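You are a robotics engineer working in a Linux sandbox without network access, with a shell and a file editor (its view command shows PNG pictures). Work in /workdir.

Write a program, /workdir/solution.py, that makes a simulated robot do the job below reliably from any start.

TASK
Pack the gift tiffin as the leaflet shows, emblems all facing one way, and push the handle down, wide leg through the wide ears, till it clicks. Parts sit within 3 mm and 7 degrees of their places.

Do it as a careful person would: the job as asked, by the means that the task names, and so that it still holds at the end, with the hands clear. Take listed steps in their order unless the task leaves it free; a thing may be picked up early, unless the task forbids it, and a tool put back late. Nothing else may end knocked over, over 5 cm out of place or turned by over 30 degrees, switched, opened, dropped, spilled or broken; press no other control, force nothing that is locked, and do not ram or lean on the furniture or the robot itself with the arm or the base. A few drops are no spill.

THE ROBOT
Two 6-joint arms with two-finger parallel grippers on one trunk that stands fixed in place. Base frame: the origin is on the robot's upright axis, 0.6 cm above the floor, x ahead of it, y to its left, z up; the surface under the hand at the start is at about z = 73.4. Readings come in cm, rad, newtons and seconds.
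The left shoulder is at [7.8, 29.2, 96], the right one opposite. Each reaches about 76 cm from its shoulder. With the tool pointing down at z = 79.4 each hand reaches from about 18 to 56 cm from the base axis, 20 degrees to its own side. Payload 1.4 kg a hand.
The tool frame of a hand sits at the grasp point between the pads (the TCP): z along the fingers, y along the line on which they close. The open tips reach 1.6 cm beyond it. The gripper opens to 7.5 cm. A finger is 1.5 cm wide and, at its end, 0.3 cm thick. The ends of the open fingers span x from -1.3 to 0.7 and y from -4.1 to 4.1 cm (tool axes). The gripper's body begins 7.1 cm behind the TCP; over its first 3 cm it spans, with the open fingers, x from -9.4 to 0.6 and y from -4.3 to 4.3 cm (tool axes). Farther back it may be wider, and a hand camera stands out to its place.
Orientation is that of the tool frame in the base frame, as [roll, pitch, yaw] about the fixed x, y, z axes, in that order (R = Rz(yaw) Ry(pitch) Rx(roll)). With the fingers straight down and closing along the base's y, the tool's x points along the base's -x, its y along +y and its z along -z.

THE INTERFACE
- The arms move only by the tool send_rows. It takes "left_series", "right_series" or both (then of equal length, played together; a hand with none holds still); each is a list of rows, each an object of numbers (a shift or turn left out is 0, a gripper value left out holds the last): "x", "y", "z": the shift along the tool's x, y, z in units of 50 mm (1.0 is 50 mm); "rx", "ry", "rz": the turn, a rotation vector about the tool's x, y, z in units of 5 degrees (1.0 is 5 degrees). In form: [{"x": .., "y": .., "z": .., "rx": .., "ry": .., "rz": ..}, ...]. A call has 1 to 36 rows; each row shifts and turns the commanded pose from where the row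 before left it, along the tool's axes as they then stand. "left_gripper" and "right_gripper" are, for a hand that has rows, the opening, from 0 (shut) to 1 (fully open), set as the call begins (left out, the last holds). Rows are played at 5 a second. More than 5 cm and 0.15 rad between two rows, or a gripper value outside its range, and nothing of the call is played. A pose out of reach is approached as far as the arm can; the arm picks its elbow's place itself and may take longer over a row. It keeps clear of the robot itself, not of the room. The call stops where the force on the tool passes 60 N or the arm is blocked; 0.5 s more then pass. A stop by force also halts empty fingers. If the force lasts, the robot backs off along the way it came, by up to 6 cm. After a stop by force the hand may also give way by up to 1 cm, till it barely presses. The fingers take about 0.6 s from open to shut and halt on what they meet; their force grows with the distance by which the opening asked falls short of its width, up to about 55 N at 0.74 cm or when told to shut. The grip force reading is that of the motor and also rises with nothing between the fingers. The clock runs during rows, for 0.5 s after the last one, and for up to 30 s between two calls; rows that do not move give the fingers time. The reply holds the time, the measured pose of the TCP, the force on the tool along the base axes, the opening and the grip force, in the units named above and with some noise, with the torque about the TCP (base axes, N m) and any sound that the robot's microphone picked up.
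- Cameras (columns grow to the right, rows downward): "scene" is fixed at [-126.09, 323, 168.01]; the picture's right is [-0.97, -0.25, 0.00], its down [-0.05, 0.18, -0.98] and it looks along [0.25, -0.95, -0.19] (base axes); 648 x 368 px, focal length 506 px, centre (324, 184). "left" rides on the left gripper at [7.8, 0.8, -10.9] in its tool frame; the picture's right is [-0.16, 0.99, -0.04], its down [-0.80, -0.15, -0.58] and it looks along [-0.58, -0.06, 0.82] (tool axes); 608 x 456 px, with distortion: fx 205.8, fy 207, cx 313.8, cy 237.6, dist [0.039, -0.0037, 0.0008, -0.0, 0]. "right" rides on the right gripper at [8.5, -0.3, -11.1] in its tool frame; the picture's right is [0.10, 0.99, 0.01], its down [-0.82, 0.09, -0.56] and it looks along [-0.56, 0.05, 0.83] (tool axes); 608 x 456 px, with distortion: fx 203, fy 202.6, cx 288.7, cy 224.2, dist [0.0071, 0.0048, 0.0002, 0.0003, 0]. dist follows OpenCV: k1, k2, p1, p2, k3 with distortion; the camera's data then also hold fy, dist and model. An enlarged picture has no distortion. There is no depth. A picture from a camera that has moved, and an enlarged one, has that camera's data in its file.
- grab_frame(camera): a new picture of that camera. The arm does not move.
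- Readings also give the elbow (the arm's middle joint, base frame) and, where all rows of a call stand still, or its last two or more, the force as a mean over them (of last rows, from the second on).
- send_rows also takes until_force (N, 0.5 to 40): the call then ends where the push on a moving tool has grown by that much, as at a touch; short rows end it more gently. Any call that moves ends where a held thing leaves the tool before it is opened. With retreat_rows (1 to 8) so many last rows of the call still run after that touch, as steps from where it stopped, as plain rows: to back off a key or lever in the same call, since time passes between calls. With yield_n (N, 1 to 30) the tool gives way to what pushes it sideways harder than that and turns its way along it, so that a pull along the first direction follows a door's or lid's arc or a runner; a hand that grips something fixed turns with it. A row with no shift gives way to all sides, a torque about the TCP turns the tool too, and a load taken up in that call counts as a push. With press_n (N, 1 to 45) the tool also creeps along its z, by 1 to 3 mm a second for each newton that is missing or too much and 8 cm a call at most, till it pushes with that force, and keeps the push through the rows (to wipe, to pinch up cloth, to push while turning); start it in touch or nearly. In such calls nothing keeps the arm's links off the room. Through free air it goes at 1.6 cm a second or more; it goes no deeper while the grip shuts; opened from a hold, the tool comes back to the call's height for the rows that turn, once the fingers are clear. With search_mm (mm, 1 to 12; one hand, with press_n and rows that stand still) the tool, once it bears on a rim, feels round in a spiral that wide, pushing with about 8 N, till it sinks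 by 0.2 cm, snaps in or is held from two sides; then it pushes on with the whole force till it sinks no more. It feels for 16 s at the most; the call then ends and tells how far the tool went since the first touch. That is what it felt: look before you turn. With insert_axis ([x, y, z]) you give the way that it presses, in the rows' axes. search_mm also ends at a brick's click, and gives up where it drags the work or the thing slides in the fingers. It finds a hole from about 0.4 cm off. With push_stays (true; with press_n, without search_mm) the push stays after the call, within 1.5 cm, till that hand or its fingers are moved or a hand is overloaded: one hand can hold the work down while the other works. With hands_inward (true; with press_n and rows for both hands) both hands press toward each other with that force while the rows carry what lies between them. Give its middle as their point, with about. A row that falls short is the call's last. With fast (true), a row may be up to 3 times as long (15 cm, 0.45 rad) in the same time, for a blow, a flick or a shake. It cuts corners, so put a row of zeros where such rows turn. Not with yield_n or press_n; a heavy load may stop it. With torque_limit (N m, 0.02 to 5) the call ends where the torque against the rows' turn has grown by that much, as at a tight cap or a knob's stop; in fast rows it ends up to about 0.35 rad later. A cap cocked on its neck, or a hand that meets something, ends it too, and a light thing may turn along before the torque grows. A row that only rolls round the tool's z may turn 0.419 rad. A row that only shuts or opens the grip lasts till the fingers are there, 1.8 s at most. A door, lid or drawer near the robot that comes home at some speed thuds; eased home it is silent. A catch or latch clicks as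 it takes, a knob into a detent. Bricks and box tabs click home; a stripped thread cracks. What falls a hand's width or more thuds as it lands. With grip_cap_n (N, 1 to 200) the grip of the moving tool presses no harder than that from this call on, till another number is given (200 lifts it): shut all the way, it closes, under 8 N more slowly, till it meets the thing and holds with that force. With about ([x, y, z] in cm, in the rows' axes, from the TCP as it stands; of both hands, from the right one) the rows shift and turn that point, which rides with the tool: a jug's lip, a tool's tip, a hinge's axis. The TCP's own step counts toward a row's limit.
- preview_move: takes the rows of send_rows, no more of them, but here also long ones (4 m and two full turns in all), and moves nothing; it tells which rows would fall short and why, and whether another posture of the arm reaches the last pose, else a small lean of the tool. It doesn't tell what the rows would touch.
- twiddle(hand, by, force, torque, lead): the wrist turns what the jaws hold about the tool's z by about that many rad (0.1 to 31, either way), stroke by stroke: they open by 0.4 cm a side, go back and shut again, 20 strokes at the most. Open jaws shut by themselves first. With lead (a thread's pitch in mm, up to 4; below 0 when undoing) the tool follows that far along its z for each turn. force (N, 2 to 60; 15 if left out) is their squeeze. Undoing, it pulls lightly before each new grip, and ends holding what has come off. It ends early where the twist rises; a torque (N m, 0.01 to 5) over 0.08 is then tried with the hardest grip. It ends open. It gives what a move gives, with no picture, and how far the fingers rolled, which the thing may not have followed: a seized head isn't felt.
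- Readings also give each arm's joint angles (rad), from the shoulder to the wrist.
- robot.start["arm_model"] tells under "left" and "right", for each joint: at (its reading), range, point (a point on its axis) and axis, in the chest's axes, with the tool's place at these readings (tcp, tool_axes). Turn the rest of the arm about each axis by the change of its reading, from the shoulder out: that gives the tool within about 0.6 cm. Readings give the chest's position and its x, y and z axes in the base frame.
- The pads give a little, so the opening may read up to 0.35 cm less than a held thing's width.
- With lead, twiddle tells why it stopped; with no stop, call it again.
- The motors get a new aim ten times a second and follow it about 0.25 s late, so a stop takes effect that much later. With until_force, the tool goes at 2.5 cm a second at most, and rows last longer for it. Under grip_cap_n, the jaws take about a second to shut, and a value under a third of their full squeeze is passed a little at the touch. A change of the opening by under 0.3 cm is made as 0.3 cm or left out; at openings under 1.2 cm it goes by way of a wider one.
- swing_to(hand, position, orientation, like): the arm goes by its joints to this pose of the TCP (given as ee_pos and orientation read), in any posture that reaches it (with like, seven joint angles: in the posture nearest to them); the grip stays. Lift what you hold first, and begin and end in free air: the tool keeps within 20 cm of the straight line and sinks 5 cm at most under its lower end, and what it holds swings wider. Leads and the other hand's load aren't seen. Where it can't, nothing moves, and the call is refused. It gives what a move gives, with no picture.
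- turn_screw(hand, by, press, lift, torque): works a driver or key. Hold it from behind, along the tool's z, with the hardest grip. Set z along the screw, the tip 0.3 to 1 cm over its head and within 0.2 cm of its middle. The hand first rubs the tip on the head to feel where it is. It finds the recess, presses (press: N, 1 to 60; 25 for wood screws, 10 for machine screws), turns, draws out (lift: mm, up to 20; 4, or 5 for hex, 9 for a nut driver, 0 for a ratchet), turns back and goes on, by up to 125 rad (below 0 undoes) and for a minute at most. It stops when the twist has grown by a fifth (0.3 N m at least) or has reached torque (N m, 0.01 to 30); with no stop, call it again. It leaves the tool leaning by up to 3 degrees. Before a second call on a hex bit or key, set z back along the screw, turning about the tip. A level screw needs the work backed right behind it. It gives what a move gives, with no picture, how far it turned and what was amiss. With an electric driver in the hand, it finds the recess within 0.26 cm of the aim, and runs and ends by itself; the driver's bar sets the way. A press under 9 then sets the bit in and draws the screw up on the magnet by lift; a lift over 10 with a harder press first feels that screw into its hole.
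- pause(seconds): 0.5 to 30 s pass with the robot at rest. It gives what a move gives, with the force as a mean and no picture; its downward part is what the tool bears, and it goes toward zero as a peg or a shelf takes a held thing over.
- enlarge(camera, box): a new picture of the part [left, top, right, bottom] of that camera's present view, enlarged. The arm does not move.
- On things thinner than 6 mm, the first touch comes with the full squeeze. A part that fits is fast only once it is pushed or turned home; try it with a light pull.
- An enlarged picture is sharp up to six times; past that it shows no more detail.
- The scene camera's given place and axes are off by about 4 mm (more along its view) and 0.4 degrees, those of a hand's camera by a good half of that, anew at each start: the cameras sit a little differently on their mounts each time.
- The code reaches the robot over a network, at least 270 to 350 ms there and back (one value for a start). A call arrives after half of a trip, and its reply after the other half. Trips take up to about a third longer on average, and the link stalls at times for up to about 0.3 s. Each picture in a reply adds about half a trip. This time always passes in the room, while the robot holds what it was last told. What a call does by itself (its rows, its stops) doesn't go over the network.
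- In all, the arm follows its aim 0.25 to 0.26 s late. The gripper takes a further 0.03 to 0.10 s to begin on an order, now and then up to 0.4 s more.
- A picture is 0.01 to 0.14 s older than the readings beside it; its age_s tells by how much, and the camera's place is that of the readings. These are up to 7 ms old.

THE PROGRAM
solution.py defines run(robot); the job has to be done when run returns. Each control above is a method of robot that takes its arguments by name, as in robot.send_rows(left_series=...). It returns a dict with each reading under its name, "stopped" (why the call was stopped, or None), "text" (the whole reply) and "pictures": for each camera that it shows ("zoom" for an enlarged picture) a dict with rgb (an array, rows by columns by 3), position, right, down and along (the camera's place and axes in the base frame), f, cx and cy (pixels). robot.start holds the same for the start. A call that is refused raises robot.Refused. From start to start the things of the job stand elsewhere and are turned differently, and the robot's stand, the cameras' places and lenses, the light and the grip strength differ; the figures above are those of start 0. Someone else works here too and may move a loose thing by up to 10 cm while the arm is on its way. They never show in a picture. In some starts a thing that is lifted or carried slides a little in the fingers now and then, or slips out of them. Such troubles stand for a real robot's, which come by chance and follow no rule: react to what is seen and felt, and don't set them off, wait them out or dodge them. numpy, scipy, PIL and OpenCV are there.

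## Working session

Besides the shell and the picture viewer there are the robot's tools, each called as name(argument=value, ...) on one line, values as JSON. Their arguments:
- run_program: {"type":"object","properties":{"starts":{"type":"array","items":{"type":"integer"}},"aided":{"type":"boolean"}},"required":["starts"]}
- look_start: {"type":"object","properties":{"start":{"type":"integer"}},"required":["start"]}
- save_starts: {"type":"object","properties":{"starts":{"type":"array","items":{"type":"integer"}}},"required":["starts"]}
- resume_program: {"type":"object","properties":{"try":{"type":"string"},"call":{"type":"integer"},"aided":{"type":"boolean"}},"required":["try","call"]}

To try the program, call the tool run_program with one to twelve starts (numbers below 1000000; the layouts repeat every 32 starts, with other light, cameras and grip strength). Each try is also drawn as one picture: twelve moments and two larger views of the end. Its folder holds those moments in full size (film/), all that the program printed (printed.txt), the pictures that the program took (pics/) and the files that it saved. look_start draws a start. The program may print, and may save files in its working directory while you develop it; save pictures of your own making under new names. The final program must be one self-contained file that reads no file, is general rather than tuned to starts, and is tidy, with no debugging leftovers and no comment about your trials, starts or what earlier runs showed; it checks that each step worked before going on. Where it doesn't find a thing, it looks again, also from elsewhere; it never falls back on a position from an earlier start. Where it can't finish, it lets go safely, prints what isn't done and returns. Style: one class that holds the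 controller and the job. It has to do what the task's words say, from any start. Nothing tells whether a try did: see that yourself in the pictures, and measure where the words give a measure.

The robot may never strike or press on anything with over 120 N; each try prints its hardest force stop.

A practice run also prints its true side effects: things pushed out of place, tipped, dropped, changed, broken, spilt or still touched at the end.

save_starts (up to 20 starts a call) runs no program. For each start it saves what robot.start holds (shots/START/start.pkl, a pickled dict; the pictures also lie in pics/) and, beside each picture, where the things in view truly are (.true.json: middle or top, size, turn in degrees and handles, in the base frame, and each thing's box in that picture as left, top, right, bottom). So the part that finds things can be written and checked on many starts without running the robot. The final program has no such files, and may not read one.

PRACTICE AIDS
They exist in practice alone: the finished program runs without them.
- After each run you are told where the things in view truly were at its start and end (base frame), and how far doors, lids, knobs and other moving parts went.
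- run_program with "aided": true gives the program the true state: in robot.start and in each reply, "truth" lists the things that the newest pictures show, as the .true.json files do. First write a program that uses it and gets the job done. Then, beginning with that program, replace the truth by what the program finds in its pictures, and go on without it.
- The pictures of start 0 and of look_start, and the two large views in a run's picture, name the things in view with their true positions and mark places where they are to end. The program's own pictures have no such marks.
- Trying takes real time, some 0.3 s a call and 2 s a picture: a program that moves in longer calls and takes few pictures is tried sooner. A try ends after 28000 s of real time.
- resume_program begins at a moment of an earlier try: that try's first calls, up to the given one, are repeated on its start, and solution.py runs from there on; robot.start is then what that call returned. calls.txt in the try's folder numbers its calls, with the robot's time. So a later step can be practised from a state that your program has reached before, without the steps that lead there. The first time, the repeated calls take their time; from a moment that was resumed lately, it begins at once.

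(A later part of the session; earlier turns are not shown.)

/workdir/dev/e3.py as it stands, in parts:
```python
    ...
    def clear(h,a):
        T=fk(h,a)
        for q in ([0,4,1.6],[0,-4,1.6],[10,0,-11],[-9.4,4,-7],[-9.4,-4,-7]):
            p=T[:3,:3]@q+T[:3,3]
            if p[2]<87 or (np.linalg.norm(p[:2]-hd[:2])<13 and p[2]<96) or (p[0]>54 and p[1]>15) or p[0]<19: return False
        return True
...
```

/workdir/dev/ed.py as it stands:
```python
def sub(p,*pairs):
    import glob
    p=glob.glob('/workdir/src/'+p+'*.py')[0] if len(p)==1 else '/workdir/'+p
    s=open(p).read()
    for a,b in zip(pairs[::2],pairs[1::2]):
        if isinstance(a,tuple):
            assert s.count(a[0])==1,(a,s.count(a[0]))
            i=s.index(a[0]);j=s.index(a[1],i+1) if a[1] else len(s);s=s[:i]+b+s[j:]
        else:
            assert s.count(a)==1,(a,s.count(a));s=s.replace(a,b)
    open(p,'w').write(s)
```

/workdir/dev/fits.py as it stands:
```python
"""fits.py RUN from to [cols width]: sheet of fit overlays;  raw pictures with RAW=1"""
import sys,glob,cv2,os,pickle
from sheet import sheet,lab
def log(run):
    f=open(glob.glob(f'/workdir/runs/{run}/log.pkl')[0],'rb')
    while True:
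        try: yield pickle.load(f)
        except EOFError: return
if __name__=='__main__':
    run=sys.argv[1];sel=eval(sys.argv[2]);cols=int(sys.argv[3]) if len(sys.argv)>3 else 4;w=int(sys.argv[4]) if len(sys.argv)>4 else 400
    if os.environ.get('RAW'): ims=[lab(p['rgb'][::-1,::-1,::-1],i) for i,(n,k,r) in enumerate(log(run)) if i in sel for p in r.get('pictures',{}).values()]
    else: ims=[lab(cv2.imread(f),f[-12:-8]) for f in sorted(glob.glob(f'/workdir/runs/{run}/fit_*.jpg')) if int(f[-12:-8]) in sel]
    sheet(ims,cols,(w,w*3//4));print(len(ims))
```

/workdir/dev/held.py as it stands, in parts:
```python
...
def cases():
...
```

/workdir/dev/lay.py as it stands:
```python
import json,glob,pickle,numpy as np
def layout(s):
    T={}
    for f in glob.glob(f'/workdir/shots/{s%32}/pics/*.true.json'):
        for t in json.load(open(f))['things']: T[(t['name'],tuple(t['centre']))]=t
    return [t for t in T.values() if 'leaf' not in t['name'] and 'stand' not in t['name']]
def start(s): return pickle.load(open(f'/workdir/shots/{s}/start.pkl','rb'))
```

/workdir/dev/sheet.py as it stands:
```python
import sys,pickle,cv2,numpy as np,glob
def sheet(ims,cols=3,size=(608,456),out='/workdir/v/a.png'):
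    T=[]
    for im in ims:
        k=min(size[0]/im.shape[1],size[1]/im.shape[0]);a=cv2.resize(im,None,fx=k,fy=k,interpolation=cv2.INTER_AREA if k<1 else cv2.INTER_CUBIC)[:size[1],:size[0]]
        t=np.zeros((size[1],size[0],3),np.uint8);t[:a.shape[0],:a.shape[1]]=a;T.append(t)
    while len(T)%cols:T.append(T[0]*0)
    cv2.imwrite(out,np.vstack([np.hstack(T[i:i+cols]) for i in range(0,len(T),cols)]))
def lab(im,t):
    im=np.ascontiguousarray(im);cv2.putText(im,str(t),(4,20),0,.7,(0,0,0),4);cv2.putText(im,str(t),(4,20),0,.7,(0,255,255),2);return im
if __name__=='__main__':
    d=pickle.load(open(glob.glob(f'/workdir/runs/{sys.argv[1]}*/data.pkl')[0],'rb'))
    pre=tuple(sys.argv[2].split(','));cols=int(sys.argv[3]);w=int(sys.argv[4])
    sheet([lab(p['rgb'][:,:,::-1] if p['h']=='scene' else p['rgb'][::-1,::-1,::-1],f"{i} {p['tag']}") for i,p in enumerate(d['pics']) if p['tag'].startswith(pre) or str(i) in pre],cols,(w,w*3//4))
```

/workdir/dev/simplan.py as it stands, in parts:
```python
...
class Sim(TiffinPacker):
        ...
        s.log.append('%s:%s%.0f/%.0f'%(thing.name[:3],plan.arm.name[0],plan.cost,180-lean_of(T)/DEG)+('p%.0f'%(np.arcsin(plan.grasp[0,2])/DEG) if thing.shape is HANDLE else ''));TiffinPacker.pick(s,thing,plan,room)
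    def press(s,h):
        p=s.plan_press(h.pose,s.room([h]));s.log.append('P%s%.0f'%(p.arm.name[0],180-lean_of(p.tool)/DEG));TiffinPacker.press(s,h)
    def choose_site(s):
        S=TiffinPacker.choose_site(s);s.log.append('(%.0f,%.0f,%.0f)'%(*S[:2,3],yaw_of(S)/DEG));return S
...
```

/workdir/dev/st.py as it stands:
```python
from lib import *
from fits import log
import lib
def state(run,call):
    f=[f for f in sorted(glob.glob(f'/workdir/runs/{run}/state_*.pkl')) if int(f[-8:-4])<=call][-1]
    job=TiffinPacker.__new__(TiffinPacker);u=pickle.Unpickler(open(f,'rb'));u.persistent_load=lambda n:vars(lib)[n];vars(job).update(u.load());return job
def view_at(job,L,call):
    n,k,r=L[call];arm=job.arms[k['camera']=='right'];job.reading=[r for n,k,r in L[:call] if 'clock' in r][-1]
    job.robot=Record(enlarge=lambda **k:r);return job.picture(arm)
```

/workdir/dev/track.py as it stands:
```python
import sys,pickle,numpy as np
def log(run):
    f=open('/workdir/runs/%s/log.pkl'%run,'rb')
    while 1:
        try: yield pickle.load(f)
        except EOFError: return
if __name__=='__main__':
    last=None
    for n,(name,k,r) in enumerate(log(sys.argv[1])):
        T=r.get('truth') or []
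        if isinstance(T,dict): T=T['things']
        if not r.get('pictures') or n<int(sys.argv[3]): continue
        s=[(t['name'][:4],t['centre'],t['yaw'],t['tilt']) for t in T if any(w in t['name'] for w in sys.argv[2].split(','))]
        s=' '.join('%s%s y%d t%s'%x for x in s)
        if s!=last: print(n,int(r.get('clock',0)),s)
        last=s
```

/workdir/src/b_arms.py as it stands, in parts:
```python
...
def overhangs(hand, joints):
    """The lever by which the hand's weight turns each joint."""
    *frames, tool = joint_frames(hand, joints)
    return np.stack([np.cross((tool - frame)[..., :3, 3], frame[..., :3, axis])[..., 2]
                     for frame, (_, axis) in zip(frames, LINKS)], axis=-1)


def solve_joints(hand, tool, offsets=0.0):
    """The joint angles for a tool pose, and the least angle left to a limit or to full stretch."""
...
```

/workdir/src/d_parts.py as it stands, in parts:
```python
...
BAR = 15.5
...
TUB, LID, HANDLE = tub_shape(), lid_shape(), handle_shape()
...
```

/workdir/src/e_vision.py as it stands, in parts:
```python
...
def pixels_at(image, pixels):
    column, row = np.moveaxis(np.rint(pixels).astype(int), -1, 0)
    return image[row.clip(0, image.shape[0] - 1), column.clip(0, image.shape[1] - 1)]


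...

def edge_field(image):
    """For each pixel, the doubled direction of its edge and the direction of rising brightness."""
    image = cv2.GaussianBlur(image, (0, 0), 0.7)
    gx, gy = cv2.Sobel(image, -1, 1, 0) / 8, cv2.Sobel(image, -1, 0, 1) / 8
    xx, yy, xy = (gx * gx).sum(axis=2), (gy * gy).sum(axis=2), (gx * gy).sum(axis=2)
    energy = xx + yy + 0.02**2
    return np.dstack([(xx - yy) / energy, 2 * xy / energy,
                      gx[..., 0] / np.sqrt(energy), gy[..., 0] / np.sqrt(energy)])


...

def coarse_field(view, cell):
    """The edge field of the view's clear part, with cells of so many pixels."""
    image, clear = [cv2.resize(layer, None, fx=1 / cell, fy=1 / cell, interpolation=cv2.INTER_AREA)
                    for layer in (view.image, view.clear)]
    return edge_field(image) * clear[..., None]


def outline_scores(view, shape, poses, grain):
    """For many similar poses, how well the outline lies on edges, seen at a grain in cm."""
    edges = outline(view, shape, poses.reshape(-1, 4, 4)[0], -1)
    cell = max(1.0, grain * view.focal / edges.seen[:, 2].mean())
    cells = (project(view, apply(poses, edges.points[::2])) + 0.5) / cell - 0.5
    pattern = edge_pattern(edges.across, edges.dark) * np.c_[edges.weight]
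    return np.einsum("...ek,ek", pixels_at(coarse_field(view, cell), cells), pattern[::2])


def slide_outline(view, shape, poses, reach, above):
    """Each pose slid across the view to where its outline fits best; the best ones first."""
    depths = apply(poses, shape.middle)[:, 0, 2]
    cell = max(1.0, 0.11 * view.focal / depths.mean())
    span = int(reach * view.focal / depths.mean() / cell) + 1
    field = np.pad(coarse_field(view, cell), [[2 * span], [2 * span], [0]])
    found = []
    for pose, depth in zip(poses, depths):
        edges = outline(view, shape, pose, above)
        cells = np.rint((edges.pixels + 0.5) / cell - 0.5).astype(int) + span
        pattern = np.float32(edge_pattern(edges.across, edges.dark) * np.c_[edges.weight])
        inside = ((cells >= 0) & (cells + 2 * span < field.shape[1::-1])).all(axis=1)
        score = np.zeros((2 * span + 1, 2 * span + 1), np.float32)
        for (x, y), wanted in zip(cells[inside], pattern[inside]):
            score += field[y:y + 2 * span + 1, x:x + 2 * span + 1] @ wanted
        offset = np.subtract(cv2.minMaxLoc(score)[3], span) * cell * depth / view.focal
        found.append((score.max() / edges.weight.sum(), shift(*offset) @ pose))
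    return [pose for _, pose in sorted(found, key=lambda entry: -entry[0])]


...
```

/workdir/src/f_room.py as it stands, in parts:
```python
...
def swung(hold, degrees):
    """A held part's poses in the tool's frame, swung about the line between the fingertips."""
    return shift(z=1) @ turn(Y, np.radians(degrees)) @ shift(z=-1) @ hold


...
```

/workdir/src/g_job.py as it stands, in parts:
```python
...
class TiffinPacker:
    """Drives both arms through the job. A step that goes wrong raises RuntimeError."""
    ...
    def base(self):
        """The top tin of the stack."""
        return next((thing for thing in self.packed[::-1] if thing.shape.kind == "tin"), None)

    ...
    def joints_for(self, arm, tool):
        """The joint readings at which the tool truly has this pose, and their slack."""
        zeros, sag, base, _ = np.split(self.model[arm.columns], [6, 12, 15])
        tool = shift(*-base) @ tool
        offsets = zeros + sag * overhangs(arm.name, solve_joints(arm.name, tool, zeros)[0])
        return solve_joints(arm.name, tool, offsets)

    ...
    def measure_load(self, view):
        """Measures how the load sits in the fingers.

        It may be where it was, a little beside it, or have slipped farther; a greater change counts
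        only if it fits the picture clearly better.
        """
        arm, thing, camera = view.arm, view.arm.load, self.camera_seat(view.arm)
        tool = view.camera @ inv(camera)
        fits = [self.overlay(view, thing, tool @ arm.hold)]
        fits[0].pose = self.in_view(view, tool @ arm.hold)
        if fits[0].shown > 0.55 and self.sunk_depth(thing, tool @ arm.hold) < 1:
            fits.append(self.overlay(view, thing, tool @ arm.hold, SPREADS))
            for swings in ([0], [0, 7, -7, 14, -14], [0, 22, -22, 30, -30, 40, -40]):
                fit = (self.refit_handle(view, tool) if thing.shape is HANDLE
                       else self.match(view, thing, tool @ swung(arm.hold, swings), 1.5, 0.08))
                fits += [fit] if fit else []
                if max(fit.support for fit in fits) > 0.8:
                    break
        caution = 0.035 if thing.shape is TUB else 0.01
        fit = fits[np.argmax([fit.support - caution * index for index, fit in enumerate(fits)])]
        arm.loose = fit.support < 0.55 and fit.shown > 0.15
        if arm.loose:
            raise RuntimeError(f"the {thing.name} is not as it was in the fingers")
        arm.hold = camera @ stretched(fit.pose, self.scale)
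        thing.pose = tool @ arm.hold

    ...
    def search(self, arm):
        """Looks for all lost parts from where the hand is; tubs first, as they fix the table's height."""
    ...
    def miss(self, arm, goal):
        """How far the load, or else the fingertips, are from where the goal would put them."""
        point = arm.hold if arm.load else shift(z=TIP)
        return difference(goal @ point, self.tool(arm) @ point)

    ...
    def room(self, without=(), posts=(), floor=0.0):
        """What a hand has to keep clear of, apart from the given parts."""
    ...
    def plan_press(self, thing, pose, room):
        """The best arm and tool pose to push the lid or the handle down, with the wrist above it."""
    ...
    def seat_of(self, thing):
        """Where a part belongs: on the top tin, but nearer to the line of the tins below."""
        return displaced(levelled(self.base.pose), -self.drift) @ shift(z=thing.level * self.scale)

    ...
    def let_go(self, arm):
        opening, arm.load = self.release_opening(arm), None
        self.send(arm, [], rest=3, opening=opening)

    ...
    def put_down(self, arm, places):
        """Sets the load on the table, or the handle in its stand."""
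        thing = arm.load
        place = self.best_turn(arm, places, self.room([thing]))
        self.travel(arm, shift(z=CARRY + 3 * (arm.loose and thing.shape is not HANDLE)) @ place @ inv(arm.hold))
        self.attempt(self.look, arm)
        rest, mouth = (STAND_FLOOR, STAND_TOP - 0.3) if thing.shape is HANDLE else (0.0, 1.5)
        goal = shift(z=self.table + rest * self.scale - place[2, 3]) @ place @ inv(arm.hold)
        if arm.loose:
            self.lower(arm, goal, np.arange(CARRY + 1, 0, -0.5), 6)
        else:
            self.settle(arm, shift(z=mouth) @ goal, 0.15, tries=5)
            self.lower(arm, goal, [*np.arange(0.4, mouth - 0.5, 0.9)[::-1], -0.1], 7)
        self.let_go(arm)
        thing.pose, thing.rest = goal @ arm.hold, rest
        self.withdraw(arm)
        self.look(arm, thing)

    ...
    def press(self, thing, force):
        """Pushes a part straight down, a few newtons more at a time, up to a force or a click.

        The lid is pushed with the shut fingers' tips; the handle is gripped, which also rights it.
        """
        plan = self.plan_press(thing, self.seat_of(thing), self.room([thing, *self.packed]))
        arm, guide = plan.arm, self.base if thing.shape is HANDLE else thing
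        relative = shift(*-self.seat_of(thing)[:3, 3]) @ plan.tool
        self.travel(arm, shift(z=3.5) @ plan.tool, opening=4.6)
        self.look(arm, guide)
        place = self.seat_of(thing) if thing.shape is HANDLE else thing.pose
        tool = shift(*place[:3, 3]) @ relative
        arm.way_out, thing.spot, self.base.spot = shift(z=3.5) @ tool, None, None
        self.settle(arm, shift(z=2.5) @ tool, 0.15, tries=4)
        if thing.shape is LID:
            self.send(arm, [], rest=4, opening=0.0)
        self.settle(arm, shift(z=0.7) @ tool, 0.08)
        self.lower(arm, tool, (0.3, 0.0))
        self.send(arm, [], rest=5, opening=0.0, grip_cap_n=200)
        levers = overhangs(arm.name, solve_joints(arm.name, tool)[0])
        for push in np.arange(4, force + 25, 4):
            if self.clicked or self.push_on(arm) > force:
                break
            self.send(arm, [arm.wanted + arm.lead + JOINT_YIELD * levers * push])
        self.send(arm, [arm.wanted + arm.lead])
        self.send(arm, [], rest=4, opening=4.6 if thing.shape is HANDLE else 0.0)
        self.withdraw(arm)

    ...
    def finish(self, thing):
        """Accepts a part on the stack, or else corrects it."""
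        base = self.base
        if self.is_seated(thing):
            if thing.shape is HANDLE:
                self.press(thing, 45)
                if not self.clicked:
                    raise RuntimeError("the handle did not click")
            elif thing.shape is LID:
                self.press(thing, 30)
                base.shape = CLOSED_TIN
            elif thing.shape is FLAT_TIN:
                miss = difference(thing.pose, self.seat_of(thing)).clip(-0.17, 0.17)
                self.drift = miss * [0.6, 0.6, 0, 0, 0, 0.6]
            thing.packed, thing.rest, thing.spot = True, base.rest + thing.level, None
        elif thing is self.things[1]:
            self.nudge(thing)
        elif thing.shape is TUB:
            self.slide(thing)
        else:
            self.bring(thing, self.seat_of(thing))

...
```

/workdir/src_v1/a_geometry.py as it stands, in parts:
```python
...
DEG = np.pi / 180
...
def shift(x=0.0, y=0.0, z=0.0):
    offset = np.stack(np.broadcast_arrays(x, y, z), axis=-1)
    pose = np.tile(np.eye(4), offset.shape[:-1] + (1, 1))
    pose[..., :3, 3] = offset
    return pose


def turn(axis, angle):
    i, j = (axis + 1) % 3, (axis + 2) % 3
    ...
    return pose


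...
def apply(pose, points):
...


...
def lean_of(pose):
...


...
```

```bash
cd /workdir/dev && export OMP_NUM_THREADS=1 OPENBLAS_NUM_THREADS=1 && cat > t1.py <<'E'
from held import *
rng=np.random.default_rng(1)
for run,c,job,view,arm in cases():
    if (run,c)!=('024_start22',273): continue
    job.measure_load(view);good=arm.hold
    old=lib.snap_outline;F=[]
    def so(*a,**k):
        f=old(*a,**k);F.append((round(f.support,2),round(f.shown,2),round(f.merit),round(norm((f.pose-a[2])[:3,3]),1)));return f
    lib.snap_outline=so
    for k in range(40):
        d=rng.uniform(-1,1,4)*[.9,.9,12,20];B=shift(z=BAR*job.scale);F.clear()
        arm.hold=shift(d[0],0,d[1])@swung(good@B@turn(X,d[3]*DEG)@inv(B),d[2])
        try: job.measure_load(view);e=norm(apply(arm.hold,[[5,0,0],[-5,0,0]])-apply(good,[[5,0,0],[-5,0,0]]),axis=1).max()
        except RuntimeError: e=9
        if e>.25: print(d,round(e,2),np.array(F).tolist(),view.unsure.mean())
E
python3 t1.py | cut -c1-300; RAW=1 python3 fits.py 024_start22 "[273]" 1 620
```

```text
[ 0.021  0.811 -8.54  17.946] 11.74 [[0.1, 0.62, -46.0, 0.1], [0.21, 0.6, -31.0, 0.2], [0.33, 0.66, -10.0, 0.2], [0.34, 0.65, -9.0, 0.2], [0.35, 0.65, -8.0, 0.1], [0.39, 0.74, -13.0, 0.1], [0.61, 0.62, 12.0, 0.2], [0.6, 0.6, 10.0, 0.1], [0.67, 0.58, 15.0, 0.1], [0.54, 0.65, 7.0, 0.1], [0.36, 0.65, -
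[ 0.451 -0.395 -0.355 19.229] 11.61 [[0.24, 0.64, -28.0, 0.0], [0.28, 0.65, -23.0, 0.3], [0.66, 0.56, 14.0, 0.3], [0.51, 0.64, 5.0, 0.2], [0.53, 0.66, 6.0, 0.1], [0.61, 0.61, 12.0, 0.2], [0.32, 0.55, -10.0, 0.1], [0.37, 0.57, -8.0, 0.3], [0.48, 0.57, 2.0, 0.1], [0.38, 0.61, -5.0, 0.1], [0.48, 0.45, 
[-0.709  0.24  -2.87   9.012] 10.69 [[0.19, 0.64, -42.0, 0.0], [0.19, 0.65, -41.0, 0.1], [0.55, 0.65, 8.0, 0.0], [0.34, 0.65, -16.0, 0.2], [0.33, 0.63, -8.0, 0.1], [0.65, 0.55, 13.0, 0.3], [0.55, 0.65, 7.0, 0.1], [0.66, 0.57, 14.0, 0.2], [0.53, 0.65, 6.0, 0.0], [0.49, 0.56, 2.0, 0.1], [0.33, 0.64, -
[ 0.011  0.513 -4.92  10.751] 10.7 [[0.18, 0.66, -41.0, 0.0], [0.37, 0.65, -12.0, 0.2], [0.63, 0.59, 12.0, 0.1], [0.57, 0.65, 9.0, 0.1], [0.55, 0.66, 7.0, 0.1], [0.53, 0.66, 6.0, 0.1], [0.48, 0.45, 2.0, 0.1], [0.45, 0.46, 0.0, 0.2], [0.46, 0.46, 1.0, 0.2], [0.45, 0.67, 0.0, 0.2], [0.34, 0.65, -8.0, 
[-0.562 -0.194 -6.434 13.649] 12.05 [[0.22, 0.59, -30.0, 0.1], [0.28, 0.59, -23.0, 0.2], [0.45, 0.62, 0.0, 0.1], [0.66, 0.57, 14.0, 0.1], [0.54, 0.64, 8.0, 0.1], [0.58, 0.61, 9.0, 0.2], [0.52, 0.65, 5.0, 0.0], [0.41, 0.46, -2.0, 0.1], [0.56, 0.46, 7.0, 0.1], [0.48, 0.44, 2.0, 0.0], [0.66, 0.56, 14.0
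1
```

View /workdir/v/a.png

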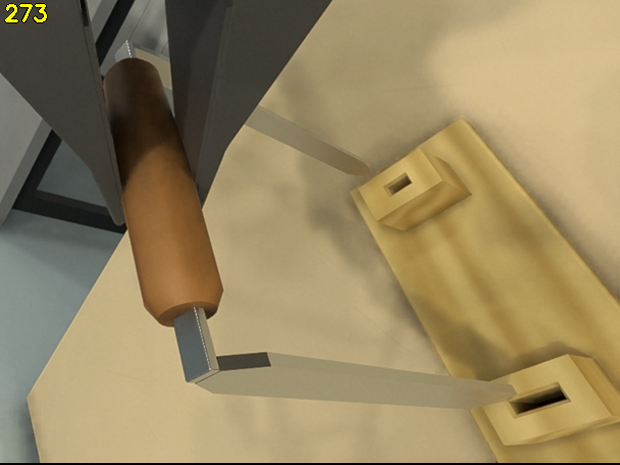

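```bash
cd /workdir/dev && export OMP_NUM_THREADS=1 OPENBLAS_NUM_THREADS=1 && python3 - <<'E'
from ed import sub
sub('g','''        fit = fits[np.argmax([fit.support - caution * index for index, fit in enumerate(fits)])]
        arm.loose = fit.support < 0.55 and fit.shown > 0.15
''','''        trust = [fit.support - caution * index - 0.02 * norm((fit.pose - fits[0].pose)[:3, 3])
                 for index, fit in enumerate(fits)]
        fit = fits[np.argmax(trust)]
        arm.loose = max(trust) < 0.53 and fit.shown > 0.15
''')
sub('e','def edge_field(image):','def edge_field(image, faint=0.02):','0.02**2','faint**2','def coarse_field(view, cell):','def coarse_field(view, cell, faint):','edge_field(image) * clear[..., None]\n\n\ndef outline_scores','edge_field(image, faint) * clear[..., None]\n\n\ndef outline_scores',
'pixels_at(coarse_field(view, cell), cells)','pixels_at(coarse_field(view, cell, 0.007), cells)','np.pad(coarse_field(view, cell),','np.pad(coarse_field(view, cell, 0.02),')
E
python3 t1.py | cut -c1-100 & python3 held.py 2 | tail; wait; python3 held.py 3 & python3 held.py 4; wait
```

```text
[ 0.021  0.811 -8.54  17.946] 9 [[0.1, 0.62, -46.0, 0.1], [0.21, 0.6, -31.0, 0.2], [0.32, 0.75, -27.
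023_start6 293 sup 0.87 [0.03 9.  ]
bad 1 of 64 time 0.6
bad 0 of 64 time 0.7
bad 0 of 64 time 0.7
```

```bash
cd /workdir/dev && export OMP_NUM_THREADS=1 OPENBLAS_NUM_THREADS=1 && python3 - <<'E'
from ed import sub
sub('g','''        self.let_go(arm)
        thing.pose, thing.rest = goal @ arm.hold, rest
''','''        if thing.shape is HANDLE and self.miss(arm, goal)[2] < -1.5 and arm.tries < 8:
            raise RuntimeError("the handle misses its stand")
        self.let_go(arm)
        thing.pose, thing.rest = goal @ arm.hold, rest
''','arm.way_out, thing.spot, self.base.spot = shift(z=3.5) @ tool, None, None','arm.way_out, self.base.spot = shift(z=3.5) @ tool, None',
'self.press(thing, 45)','self.press(thing, 50)','self.press(thing, 30)','self.press(thing, 35)')
sub('dev/simplan.py',('    def press(s,h)','    def choose_site'),'''    def press(s,h,f):
        p=s.plan_press(h,s.seat_of(h),s.room([h,*s.packed]));s.log.append('P%s%.0f/%.1f'%(p.arm.name[0],p.cost,norm(overhangs(p.arm.name,solve_joints(p.arm.name,p.tool)[0])[3:])));TiffinPacker.press(s,h,f)
    def thread(s,arm):
        B=shift(z=BAR*s.scale);r=np.arange(-24,25,3)
        ok=np.min([s.joints_for(arm,shift(z=z)@s.seat_of(arm.load)@inv(arm.hold@B@turn(X,r*DEG)@inv(B)))[1] for z in (0,6,13)],axis=0)>-.02
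        tl=180-lean_of(s.seat_of(arm.load)@inv(arm.hold@B@turn(X,r*DEG)@inv(B)))/DEG
        s.log.append('T%.0f[%.0f,%.0f]'%(tl[8],tl[ok].min(),tl[ok].max()));TiffinPacker.thread(s,arm)
''')
E
time python3 simplan.py "range(32,64)" > /tmp/sp.txt; sed 's/ [a-z]*:[lr][0-9]*\/[0-9]* / /g; s/ [a-z]*:[lr][0-9]*\/[0-9]* / /g; s/ [a-z]*:[lr][0-9]*\/[0-9]* / /g; s/ [a-z]*:[lr][0-9]*\/[0-9]* / /g' /tmp/sp.txt
```

```text
32 451s 23c (42,13,-145) Pl1/0.2 EXC AssertionError({'x': -0.4477445380227863, 'y': 0.05766518160362892, 'z': -0.9512[59, 1072, 1060, 1022, 1033, 47, 994, 461, 39]
33 568s 24c (34,11,-64) Pl1/0.2 han:r2/50p-0 T50[35,74] Pl1/0.6 
34 420s 22c (35,4,170) Pl1/0.2 EXC AssertionError({'x': -0.44773855454325046, 'y': -0.029124461133282153, 'z': -0.9[59, 1072, 1060, 1022, 1033, 47, 994, 461, 39]
35 511s 20c (38,11,-68) Pl1/0.2 han:r3/50p-0 T50[38,74] Pl1/0.4 
36 492s 16c (37,39,-104) Pl1/0.2 han:l4/60p-0 T60[36,84] Pl1/0.7 
37 590s 25c (38,15,-65) Pl1/0.2 han:l3/60p0 T60[36,84] Pl1/0.4 
38 506s 21c (41,13,-146) Pl1/0.2 EXC AssertionError({'x': -0.42539734664228207, 'y': -0.0427179798687007, 'z': -0.926[59, 1072, 1060, 1022, 1033, 47, 994, 461, 39]
39 537s 27c (28,14,-57) Pl1/0.2 han:r2/50p-0 T50[35,74] Pl1/0.5 
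40 449s 20c (43,11,-147) Pl1/0.2 EXC AssertionError({'x': -0.4232630255656531, 'y': 0.059819212876716675, 'z': -1.020[59, 1072, 1060, 1022, 1033, 47, 994, 461, 39]
41 450s 19c (47,22,-131) Pl1/0.2 EXC AssertionError({'x': -0.3954768493933202, 'y': 0.037199114901278564, 'z': -1.029[59, 1072, 1060, 1022, 1033, 47, 994, 461, 39]
42 620s 22c (38,22,-62) Pl1/0.2 han:r5/70p-0 T70[58,94] Pl1/0.4 
43 556s 22c (35,-10,-114) Pr1/0.2 han:r2/50p-0 T50[26,74] Pr1/0.6 
44 436s 17c (33,0,-12) Pl1/0.2 EXC AssertionError({'x': -0.42981716320328617, 'y': -0.07789115602198962, 'z': -0.98[59, 1072, 1060, 1022, 1033, 47, 994, 461, 39]
45 453s 19c (40,30,-75) Pl1/0.2 han:l3/50p0 T50[26,74] Pl2/0.6 
46 444s 19c (45,23,-130) Pl1/0.2 EXC AssertionError({'x': -0.43116645025749845, 'y': 0.06902333826227788, 'z': -0.945[59, 1072, 1060, 1022, 1033, 47, 994, 461, 39]
47 522s 21c (38,39,-44) Pl1/0.2 han:l2/50p0 T50[26,74] Pl2/0.7 
48 437s 19c (44,27,-65) Pl1/0.2 EXC AssertionError({'x': -0.47399913624342105, 'y': 0.013494672871765801, 'z': -0.89[59, 1072, 1060, 1022, 1033, 47, 994, 461, 39]
49 524s 25c (28,5,178) Pl1/0.2 han:l3/50p-0 T50[26,74] Pl1/0.4 
50 557s 20c (41,28,-63) Pl1/0.2 han:l2/50p0 T50[26,74] Pl2/0.7 
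51 451s 23c (40,0,-19) Pl2/1.1 EXC AssertionError({'x': -0.65032486775102, 'y': -0.010574543148482718, 'z': -1.1725[59, 1072, 1060, 1022, 1033, 47, 994, 461, 39]
52 429s 21c (36,2,-43) Pl1/0.2 EXC AssertionError({'x': -0.36154253390453517, 'y': -0.02190994904191257, 'z': -0.99[59, 1072, 1060, 1022, 1033, 47, 994, 461, 39]
53 397s 20c (38,5,-47) Pl1/0.2 EXC AssertionError({'x': -0.35458972851356874, 'y': 0.01387095370382312, 'z': -0.972[59, 1072, 1060, 1022, 1033, 47, 994, 461, 39]
54 368s 18c (45,23,-130) Pl1/0.2 EXC AssertionError({'x': -0.48454492379584907, 'y': -0.002335686894181066, 'z': -0.9[59, 1072, 1060, 1022, 1033, 47, 994, 461, 39]
55 587s 23c (37,13,-36) Pl1/0.2 han:r2/50p-0 T50[32,74] Pl1/0.2 
56 499s 18c (30,25,-24) Pl1/0.2 han:r3/50p-0 T50[44,74] Pl1/0.3 
57 417s 17c (45,29,-63) Pl1/0.2 EXC AssertionError({'x': -0.47006189077367255, 'y': 0.00043139527492641605, 'z': -0.[59, 1072, 1060, 1022, 1033, 47, 994, 461, 39]
58 549s 16c (40,17,-66) Pl1/0.2 han:r3/60p-0 T60[54,84] Pl2/0.9 
59 516s 19c (41,5,-96) Pl1/0.2 EXC AssertionError({'x': -0.4125671023947845, 'y': 0.05016230455818373, 'z': -1.0777[59, 1072, 1060, 1022, 1033, 47, 994, 461, 39]
60 519s 18c (30,9,178) Pl1/0.2 han:l4/60p-0 T60[36,84] Pl1/0.4 
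61 486s 16c (29,45,-17) Pl1/0.2 han:l3/60p0 T60[36,84] Pl1/0.4 
62 529s 20c (36,13,-35) Pl1/0.2 han:r2/50p-0 T50[32,74] Pl1/0.2 
63 503s 17c (42,20,-71) Pl1/0.2 han:l2/50p0 T50[26,74] Pl1/0.8 
real	5m38.866s
user	8m52.838s
sys	0m0.938s
```

```bash
cd /workdir && cat > dev/tubs.py <<'E'
import sys,glob,re,numpy as np
D={}
for p in sorted(glob.glob('/workdir/runs/%s/trace.txt'%sys.argv[1])):
    for l in open(p):
        m=re.search(r'SEATED (.*?) tub \[(.*?)\].*TRUE\[(.*?)\]',l)
        if m: D.setdefault(m.group(1),[]).append([*map(float,m.group(2).split()[:2]),*map(float,m.group(3).split())])
for k,v in D.items():
    v=np.array(v);n=np.linalg.norm
    print(k,len(v),'err mean',(v[:,:2]-v[:,2:]).mean(0).round(2),'sd',(v[:,:2]-v[:,2:]).std(0).round(2),'true mean',v[:,2:].mean(0).round(2))
    print('  ',*['%.2f/%.2f'%x for x in sorted(zip(n(v[:,:2],axis=1),n(v[:,2:],axis=1)))])
E
python3 dev/tubs.py "02[34]*"
```

```text
first choco 21 err mean [-0. -0.] sd [0.05 0.06] true mean [0.03 0.02]
   0.02/0.00 0.03/0.10 0.03/0.14 0.04/0.00 0.04/0.00 0.06/0.00 0.07/0.10 0.07/0.10 0.07/0.10 0.08/0.10 0.11/0.10 0.12/0.00 0.12/0.14 0.13/0.20 0.17/0.14 0.17/0.20 0.23/0.22 0.24/0.28 0.30/0.36 0.32/0.40 0.37/0.32
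second choco 21 err mean [-0.   -0.01] sd [0.05 0.05] true mean [-0.07  0.01]
   0.04/0.10 0.04/0.00 0.05/0.14 0.07/0.00 0.07/0.10 0.08/0.10 0.09/0.20 0.09/0.00 0.10/0.14 0.10/0.22 0.12/0.10 0.13/0.20 0.18/0.10 0.18/0.20 0.18/0.14 0.21/0.20 0.23/0.20 0.25/0.30 0.29/0.22 0.41/0.42 0.44/0.45
cheese 15 err mean [0.   0.01] sd [0.08 0.05] true mean [ 0.   -0.01]
   0.01/0.00 0.03/0.10 0.03/0.10 0.03/0.14 0.04/0.10 0.05/0.10 0.05/0.10 0.05/0.14 0.06/0.00 0.07/0.14 0.09/0.14 0.09/0.10 0.11/0.20 0.12/0.20 0.13/0.10
jam 16 err mean [-0.02  0.  ] sd [0.05 0.05] true mean [0.04 0.02]
   0.01/0.10 0.02/0.00 0.04/0.14 0.05/0.00 0.05/0.00 0.05/0.00 0.05/0.10 0.05/0.14 0.06/0.10 0.07/0.10 0.10/0.14 0.11/0.10 0.12/0.14 0.12/0.10 0.20/0.28 0.22/0.28
```

```bash
cd /workdir/dev && cat > tubtrack.py <<'E'
from track import *
import glob,os
for d in sorted(glob.glob('/workdir/runs/'+sys.argv[1])):
    run=os.path.basename(d);S={}
    for n,(name,k,r) in enumerate(log(run)):
        T=r.get('truth') or []
        if isinstance(T,dict): T=T['things']
        if not r.get('pictures'): continue
        g=lambda w:[np.array(t['centre']) for t in T if w in t['name']]
        for w,tin in (('choco','deep'),('cheese','yellow'),('jam','red')):
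            for c in g(w):
                for b in g(tin):
                    v=c-b
                    if np.hypot(*v[:2])<2 and v[2]<(1.5 if w=='choco' else .1):
                        key=w+('1' if v[2]<0 else '2')*(w=='choco');s=S.setdefault(key,[])
                        if not s or np.hypot(*(v[:2]-s[-1][1]))>.15: s.append((n,v[:2]))
                        S[key+'_']=n,v[:2]
    print(run,*['%s:%s>%d(%.1f %.1f)'%(k,' '.join('%d(%.1f %.1f)'%(n,*v) for n,v in s),S[k+'_'][0],*S[k+'_'][1]) for k,s in S.items() if k[-1]!='_' and (len(s)>1 or np.hypot(*S[k+'_'][1])>.21)],sep='\n    ')
E
python3 tubtrack.py "02[34]*"
```

```text
023_start10
023_start12
    choco2:83(-0.1 -0.1)>347(-0.2 -0.1)
    choco1:91(0.0 0.0) 123(0.1 0.2)>347(0.1 0.2)
023_start13
    choco2:73(-0.2 0.0) 114(0.0 0.1)>285(0.0 0.1)
    choco1:79(0.0 0.1) 114(0.1 0.4)>285(0.1 0.4)
023_start14
023_start15
    choco2:80(0.0 -0.1) 267(0.0 0.1)>306(0.0 0.1)
023_start6
    choco2:85(0.0 -0.2) 315(0.1 0.0)>317(0.1 0.0)
023_start7
023_start9
024_start14
    choco2:85(0.0 -0.3) 207(0.0 -0.1)>389(0.0 -0.1)
    choco1:99(0.1 -0.2) 129(-0.3 0.2) 155(0.0 -0.1)>389(0.1 -0.1)
024_start16
    choco2:77(0.0 0.1) 327(-0.1 -0.1)>329(-0.1 -0.1)
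    choco1:83(0.0 0.4) 111(0.0 0.2)>329(-0.1 0.2)
024_start17
    choco2:79(-0.1 0.1) 125(-0.3 0.3) 147(-0.1 -0.2) 166(0.0 0.3) 189(-0.2 0.0)>368(-0.2 0.0)
    choco1:89(0.1 0.0) 366(-0.1 0.0)>368(-0.1 0.0)
024_start18
    choco2:77(-0.1 -0.1) 111(-0.4 -0.2) 130(0.0 0.2)>313(0.0 0.2)
    choco1:83(0.1 0.1)>313(0.1 0.2)
    jam:244(0.1 0.0) 271(0.3 -0.2)>313(0.3 -0.1)
024_start20
    choco2:61(0.3 0.2) 103(0.0 0.2)>556(0.1 0.1)
    jam:254(0.2 -0.2)>556(0.1 -0.2)
024_start22
    choco2:75(-0.1 0.0) 107(0.0 -0.2) 130(-0.2 0.0)>299(-0.1 0.0)
024_start23
    choco2:105(0.1 -0.1) 182(-0.2 -0.1)>367(-0.2 -0.1)
    choco1:113(0.3 0.1) 135(-0.2 -0.2) 154(0.0 0.0)>367(0.0 0.1)
024_start24
```

```bash
cd /workdir && awk '$1>=112 && $1<=189' runs/024_start17/trace.txt | grep -v "  \. \|went\|INSPECT" | sed 's/  */ /g; s/mf [^E]*//; s/lead [0-9]* //' | cut -c1-150; cd dev; python3 track.py 024_start17 choco,deep 112 | head -16 | cut -c1-150
```

```text
 120 288 settled in 9 [0.30 -0.25 0.16 -0.12 0.30 -0.36] F [2 -3 -2]
 120 288 LET_GO
 125 297 see l deep tin sup 0.91 sh 1.00 #11 [28.04 4.43 73.32] y-62.2 l0.0 ERR[0.24 0.14 0.17] dyaw -0.2
 125 297 UNSEATED second choco tub [-0.33 0.24 0.00] yaw 62.2 lean 0.0 TRUE[-0.3 0.3] dz0.1 y-88 t0
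 125 297 SLIDE
 130 322 see r deep tin sup 0.82 sh 1.00 #11 [27.91 4.46 73.31] y-62.0 l0.2 ERR[0.12 0.16 0.17] dyaw 0.0
 132 327 settled in 2 [0.07 0.08 -0.01 0.01 0.33 -0.06] F [-2 -3 1]
 133 327 see r deep tin sup 0.86 sh 0.94 #11 [27.94 4.47 73.30] y-61.9 l0.2 ERR[0.16 0.17 0.16] dyaw 0.1
 135 333 settled in 2 [0.00 -0.02 0.06 -0.08 0.18 -0.16] F [-5 -6 1]
 137 336 settled in 1 [0.03 0.01 -0.04 -0.17 0.26 -0.12] F [-0 1 2]
 143 347 settled in 4 [-0.03 0.01 0.01 0.06 -0.04 0.03] F [-0 -1 -3]
 143 347 LET_GO
 147 355 see r deep tin sup 0.91 sh 0.89 #12 [28.13 4.32 73.33] y-62.0 l0.0 ERR[0.34 0.02 0.19] dyaw -0.0
 147 355 UNSEATED second choco tub [-0.17 -0.24 0.00] yaw 62.0 lean 0.0 TRUE[-0.1 -0.2] dz0.0 y-87 t0
 147 355 SLIDE
 149 362 see r deep tin sup 0.91 sh 0.99 #12 [28.14 4.41 73.31] y-62.2 l0.1 ERR[0.35 0.10 0.17] dyaw -0.2
 151 368 settled in 2 [-0.02 0.01 -0.06 0.33 0.21 -0.95] F [1 1 2]
 152 368 see r deep tin sup 0.92 sh 0.84 #12 [28.13 4.38 73.29] y-62.2 l0.1 ERR[0.34 0.07 0.15] dyaw -0.2
 154 373 settled in 2 [-0.05 -0.05 -0.00 0.17 0.30 -0.83] F [-0 -1 2]
 156 376 settled in 1 [0.04 0.00 0.03 0.22 0.27 -0.83] F [-0 0 2]
 162 387 settled in 4 [0.03 -0.03 0.04 -0.19 -0.03 -0.20] F [-1 1 -1]
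 162 387 LET_GO
 166 396 see r deep tin sup 0.89 sh 0.91 #13 [28.12 4.36 73.31] y-61.8 l0.0 ERR[0.32 0.05 0.18] dyaw 0.2
 166 396 UNSEATED second choco tub [-0.05 0.25 0.00] yaw 61.8 lean 0.0 TRUE[0.0 0.3] dz0.0 y-88 t0
 166 396 SLIDE
 168 402 see r deep tin sup 0.88 sh 1.00 #13 [28.11 4.43 73.29] y-62.0 l0.1 ERR[0.31 0.12 0.15] dyaw -0.0
 170 407 settled in 2 [-0.02 -0.01 -0.09 -0.01 0.51 -1.11] F [0 -2 3]
 171 407 see r deep tin sup 0.89 sh 0.93 #13 [27.98 4.51 73.26] y-62.0 l0.2 ERR[0.19 0.20 0.12] dyaw 0.0
 172 410 settled in 1 [-0.08 -0.04 -0.03 -0.11 0.64 -1.08] F [0 -1 3]
 174 414 settled in 1 [0.01 -0.03 -0.04 -0.10 0.53 -1.12] F [1 0 3]
 185 434 settled in 9 [0.10 0.09 0.04 0.07 -0.10 -0.04] F [2 4 -1]
 185 434 LET_GO
 189 442 see r deep tin sup 0.91 sh 0.89 #14 [28.12 4.40 73.30] y-61.8 l0.0 ERR[0.32 0.10 0.16] dyaw 0.2
 189 442 SEATED second choco tub [-0.18 0.00 0.00] yaw 61.8 lean 0.0 TRUE[-0.2 0.0] dz0.0 y-88 t0
 189 442 PICK yellow tin left cost 1.7 tilt 20 to [28.12 4.40 80.28] y-61.8 l0.0
125 0 deep[27.8, 4.3, 76.9] y-62 t0 choc[27.5, 4.6, 78.3] y-150 t0 choc[27.8, 4.3, 75.1] y32 t0
147 0 deep[27.8, 4.3, 76.9] y-62 t0 choc[27.7, 4.1, 78.3] y-149 t0 choc[27.8, 4.3, 75.1] y32 t0
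166 0 deep[27.8, 4.3, 76.9] y-62 t0 choc[27.8, 4.6, 78.3] y-150 t0 choc[27.8, 4.3, 75.1] y32 t0
189 0 deep[27.8, 4.3, 76.9] y-62 t0 choc[27.6, 4.3, 78.3] y-150 t0 choc[27.8, 4.3, 75.1] y32 t0
366 0 deep[27.9, 4.3, 76.9] y-62 t0 choc[27.7, 4.3, 78.3] y-150 t0 choc[27.8, 4.3, 75.1] y32 t0
```

```bash
cd /workdir && awk '$1>=104 && $1<=122 || $1>=137 && $1<=144 || $1>=174 && $1<=186' runs/024_start17/trace.txt | sed 's/  */ /g; s/mf [^E]*//; s/lead [0-9]* //' | cut -c1-170; grep "went" runs/024_start17/trace.txt | awk '$1>100 && $1<190' | cut -c1-100
```

```text
 104 260 went l [27.7 4.9 88.2] q [-0.85 0.14 0.50 0.58 -0.05 0.08] miss [0.4 0.0 0.2 -0.0 -0.7 1.0]
 105 260 load second choco tub sup 0.92 sh 0.73 [27.69 4.37 84.67] y17.2 l0.6 moved [0.00 0.00 0.00 -0.00 0.00 -0.00] w5.37 ERR[0.31 0.17 0.12] tilt 1
 105 260 see l deep tin sup 0.90 sh 0.77 #10 [28.07 4.45 73.28] y-61.7 l0.1 ERR[0.28 0.16 0.13] dyaw 0.3
 106 263 . [-0.00 0.11 -0.18 0.21 0.33 0.06] z86.1 F [-0 -1 3] w5.37
 106 263 settled in 1 [-0.00 0.11 -0.18 0.21 0.33 0.06] F [-0 -1 3]
 107 263 load second choco tub sup 0.89 sh 0.74 [28.07 4.36 82.98] y18.2 l0.3 moved [0.00 0.00 0.00 -0.00 0.00 -0.00] w5.37 ERR[0.26 0.17 0.13] tilt 1
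 107 263 see l deep tin sup 0.90 sh 0.77 #10 [28.05 4.49 73.25] y-61.8 l0.1 ERR[0.26 0.19 0.10] dyaw 0.2
 108 267 . [0.04 -0.17 0.01 0.04 0.35 -0.13] z84.4 F [2 -2 1] w5.37
 109 269 . [-0.13 -0.10 -0.12 0.22 0.42 -0.33] z82.9 F [-2 2 2] w5.37
 110 271 . [-0.03 -0.01 -0.02 0.02 0.53 -0.19] z81.4 F [0 0 3] w5.37
 111 271 load second choco tub sup 0.90 sh 0.77 [28.09 4.52 78.07] y18.4 l0.6 moved [0.00 0.00 -0.00 -0.00 0.00 -0.00] w5.37 ERR[0.17 0.02 0.13] tilt 1
 111 271 see l deep tin sup 0.91 sh 0.89 #10 [28.00 4.40 73.26] y-61.9 l0.2 ERR[0.21 0.11 0.11] dyaw 0.1
 112 274 . [0.02 -0.07 0.02 0.10 0.46 -0.24] z80.7 F [-2 0 2] w5.37
 113 276 . [-0.16 0.14 0.00 0.28 0.59 -0.36] z80.7 F [-0 1 -0] w5.37
 114 277 . [0.22 -0.16 0.22 -0.08 0.33 -0.24] z80.7 F [1 2 -2] w5.37
 115 279 . [-0.19 0.20 -0.07 0.48 0.60 -0.43] z80.7 F [-0 -0 0] w5.37
 116 281 . [0.18 -0.19 0.18 0.03 0.28 -0.32] z80.7 F [2 -2 -2] w5.37
 117 282 . [-0.20 0.18 -0.13 0.57 0.67 -0.43] z80.7 F [2 -3 -2] w5.37
 118 284 . [0.15 -0.01 0.02 0.04 0.55 -0.28] z80.7 F [3 -3 -2] w5.37
 119 286 . [-0.10 0.08 -0.09 0.37 0.66 -0.47] z80.7 F [0 -1 -1] w5.37
 120 288 . [0.30 -0.25 0.16 -0.12 0.30 -0.36] z80.7 F [2 -3 -2] w5.37
 120 288 settled in 9 [0.30 -0.25 0.16 -0.12 0.30 -0.36] F [2 -3 -2]
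 120 288 LET_GO
 122 291 . [-0.02 0.07 0.20 0.55 0.92 -0.40] z82.2 F [1 0 -3] w6.07
 137 336 . [0.03 0.01 -0.04 -0.17 0.26 -0.12] z80.3 F [-0 1 2] w6.21
 137 336 settled in 1 [0.03 0.01 -0.04 -0.17 0.26 -0.12] F [-0 1 2]
 139 340 . [0.02 0.00 0.32 -0.04 0.07 -0.09] z81.1 F [2 5 -3] w5.34
 140 342 . [-0.13 0.00 0.10 0.14 -0.11 0.22] z80.8 F [-1 -0 -2] w5.34
 141 344 . [0.01 -0.05 0.11 0.06 -0.04 0.03] z80.8 F [4 4 -2] w5.34
 142 345 . [-0.05 -0.04 -0.06 0.01 0.01 -0.00] z80.8 F [4 4 -1] w5.34
 143 347 . [-0.03 0.01 0.01 0.06 -0.04 0.03] z80.8 F [-0 -1 -3] w5.34
 143 347 settled in 4 [-0.03 0.01 0.01 0.06 -0.04 0.03] F [-0 -1 -3]
 143 347 LET_GO
 174 414 . [0.01 -0.03 -0.04 -0.10 0.53 -1.12] z80.3 F [1 0 3] w6.21
 174 414 settled in 1 [0.01 -0.03 -0.04 -0.10 0.53 -1.12] F [1 0 3]
 176 418 . [0.05 0.06 0.42 -0.16 0.27 -0.71] z81.1 F [4 4 -2] w5.36
 177 420 . [0.28 0.15 0.12 0.30 -0.19 -0.08] z80.8 F [4 4 -3] w5.36
 178 421 . [-0.07 -0.05 -0.08 -0.05 -0.00 0.11] z80.8 F [-0 -0 -2] w5.36
 179 423 . [0.15 0.23 0.11 0.30 -0.19 0.09] z80.8 F [1 0 -4] w5.36
 180 425 . [-0.21 -0.27 -0.22 -0.35 0.24 0.10] z80.8 F [-2 -2 -1] w5.36
 181 427 . [0.14 0.26 0.14 0.36 -0.24 0.07] z80.8 F [0 0 -2] w5.36
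 182 428 . [-0.08 -0.13 -0.10 -0.23 0.09 0.04] z80.8 F [2 2 -1] w5.36
 183 430 . [0.11 0.13 0.08 0.19 -0.20 0.03] z80.8 F [0 0 -1] w5.36
 184 432 . [-0.13 -0.15 -0.12 -0.23 0.09 0.10] z80.8 F [-2 -3 -2] w5.36
 185 434 . [0.10 0.09 0.04 0.07 -0.10 -0.04] z80.8 F [2 4 -1] w5.36
 185 434 settled in 9 [0.10 0.09 0.04 0.07 -0.10 -0.04] F [2 4 -1]
 185 434 LET_GO
 104  260   went l [27.7 4.9 88.2] q [-0.85 0.14 0.50 0.58 -0.05 0.08] miss [0.4 0.0 0.2 -0.0 -0.7 1
 124  297   went l [28.0 0.7 88.6] q [-0.98 0.64 -0.19 1.21 0.02 0.35] miss [-0.0 0.2 0.1 1.0 1.1 -1
 129  322   went r [28.1 4.3 87.3] q [0.95 0.55 -0.03 1.01 0.37 -1.44] miss [-0.3 0.0 -0.2 -0.4 0.5 
 146  355   went r [25.5 7.5 86.0] q [1.18 0.82 -0.40 1.23 -0.04 -0.91] miss [0.1 -0.3 -0.1 -1.0 -0.
 148  362   went r [27.8 3.7 87.3] q [0.99 0.53 0.01 0.85 0.04 -0.10] miss [0.1 0.2 -0.0 0.6 0.1 -0.
 165  396   went r [25.7 7.4 86.0] q [1.18 0.82 -0.41 1.23 -0.04 -0.91] miss [0.1 -0.2 0.0 -0.9 -0.7
 167  402   went r [28.1 4.1 87.3] q [0.96 0.44 0.13 0.72 0.22 -0.62] miss [-0.1 0.2 0.2 0.4 0.3 -1.
 188  442   went r [25.5 7.5 86.0] q [1.18 0.83 -0.41 1.23 -0.04 -0.91] miss [0.1 -0.4 -0.1 -1.1 -0.
```

```bash
cd /workdir && cat > dev/gain.py <<'E'
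import sys,glob,re,numpy as np
import matplotlib; matplotlib.use('Agg'); import matplotlib.pyplot as plt
E
cat > dev/gain.py <<'E'
import sys,glob,re,numpy as np
n=np.linalg.norm;D=[];N=[]
for p in sorted(glob.glob('/workdir/runs/%s/trace.txt'%sys.argv[1])):
    S=[];d=[]
    for l in open(p):
        m=re.search(r'  \. \[(.*?)\] z(\S+)',l)
        if m: S.append(np.array(m.group(1).split()[:3],float))
        m=re.search(r'settled in (\d+) \[(.*?)\]',l)
        if m:
            k=int(m.group(1));s=S[-k:];N.append((k,n(np.array(m.group(2).split()[:2],float))))
            for i in range(1,len(s)):
                u=s[i-1]/n(s[i-1]);rev=np.sign(s[i-2]@s[i-1]) if i>1 else 0
                d.append((.75*n(s[i-1]),(s[i-1]-s[i])@u,rev,n(np.cross(s[i],u))))
    D+=d;d=np.array(d)
    if len(d): print(p.split('/')[3][4:],'%.1f'%np.median(d[:,1]/d[:,0]),end='; ')
D=np.array(D);print()
for rev in (-1,0,1):
  for a,b in ((0,.06),(.06,.08),(.08,.1),(.1,.13),(.13,.17),(.17,.25),(.25,1)):
    s=D[(D[:,0]>=a)&(D[:,0]<b)&(D[:,2]==rev)]
    if len(s): print(rev,a,b,len(s),'move pct',np.percentile(s[:,1],[10,25,50,75,90]).round(2),'side',np.median(s[:,3]).round(2))
N=np.array(N);print(np.bincount(N[:,0].astype(int)),np.sort(N[N[:,0]>=7,1]).round(2))
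E
python3 dev/gain.py "02[234]*"
```

```text
start3 0.9; start4 0.9; start5 1.2; start6 1.0; start10 0.9; start12 0.5; start13 1.0; start14 2.0; start15 1.0; start6 0.8; start7 1.0; start9 1.5; start14 1.3; start16 1.1; start17 1.5; start18 1.0; start20 0.8; start22 0.8; start23 1.0; start24 1.1; 
-1 0 0.06 10 move pct [-0.04  0.    0.01  0.04  0.06] side 0.03
-1 0.06 0.08 10 move pct [-0.01  0.01  0.04  0.08  0.1 ] side 0.04
-1 0.08 0.1 9 move pct [0.   0.03 0.03 0.07 0.14] side 0.03
-1 0.1 0.13 22 move pct [0.01 0.03 0.05 0.19 0.28] side 0.05
-1 0.13 0.17 23 move pct [0.02 0.13 0.19 0.33 0.38] side 0.05
-1 0.17 0.25 18 move pct [0.21 0.32 0.42 0.57 0.61] side 0.08
-1 0.25 1 11 move pct [0.6  0.72 0.91 1.08 1.7 ] side 0.1
0 0 0.06 18 move pct [-0.02  0.    0.    0.06  0.12] side 0.06
0 0.06 0.08 23 move pct [0.02 0.03 0.08 0.11 0.12] side 0.05
0 0.08 0.1 27 move pct [-0.    0.01  0.07  0.13  0.17] side 0.05
0 0.1 0.13 51 move pct [0.03 0.06 0.13 0.16 0.23] side 0.06
0 0.13 0.17 50 move pct [0.08 0.12 0.17 0.21 0.27] side 0.07
0 0.17 0.25 85 move pct [0.09 0.16 0.24 0.3  0.41] side 0.1
0 0.25 1 63 move pct [0.18 0.23 0.3  0.36 0.45] side 0.09
1 0 0.06 34 move pct [0.   0.   0.03 0.07 0.11] side 0.05
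1 0.06 0.08 40 move pct [0.   0.02 0.06 0.1  0.15] side 0.05
1 0.08 0.1 43 move pct [0.   0.02 0.05 0.13 0.17] side 0.05
1 0.1 0.13 47 move pct [0.02 0.05 0.1  0.15 0.26] side 0.06
1 0.13 0.17 22 move pct [0.04 0.13 0.18 0.24 0.31] side 0.08
1 0.17 0.25 18 move pct [0.04 0.13 0.24 0.33 0.35] side 0.08
1 0.25 1 7 move pct [0.26 0.37 0.44 0.49 0.71] side 0.13
[  0 431 191  58  26  13   8   8   2  12] [0.02 0.02 0.02 0.02 0.03 0.04 0.04 0.04 0.04 0.05 0.06 0.07 0.08 0.1
 0.11 0.12 0.13 0.14 0.14 0.14 0.32 0.39]
```

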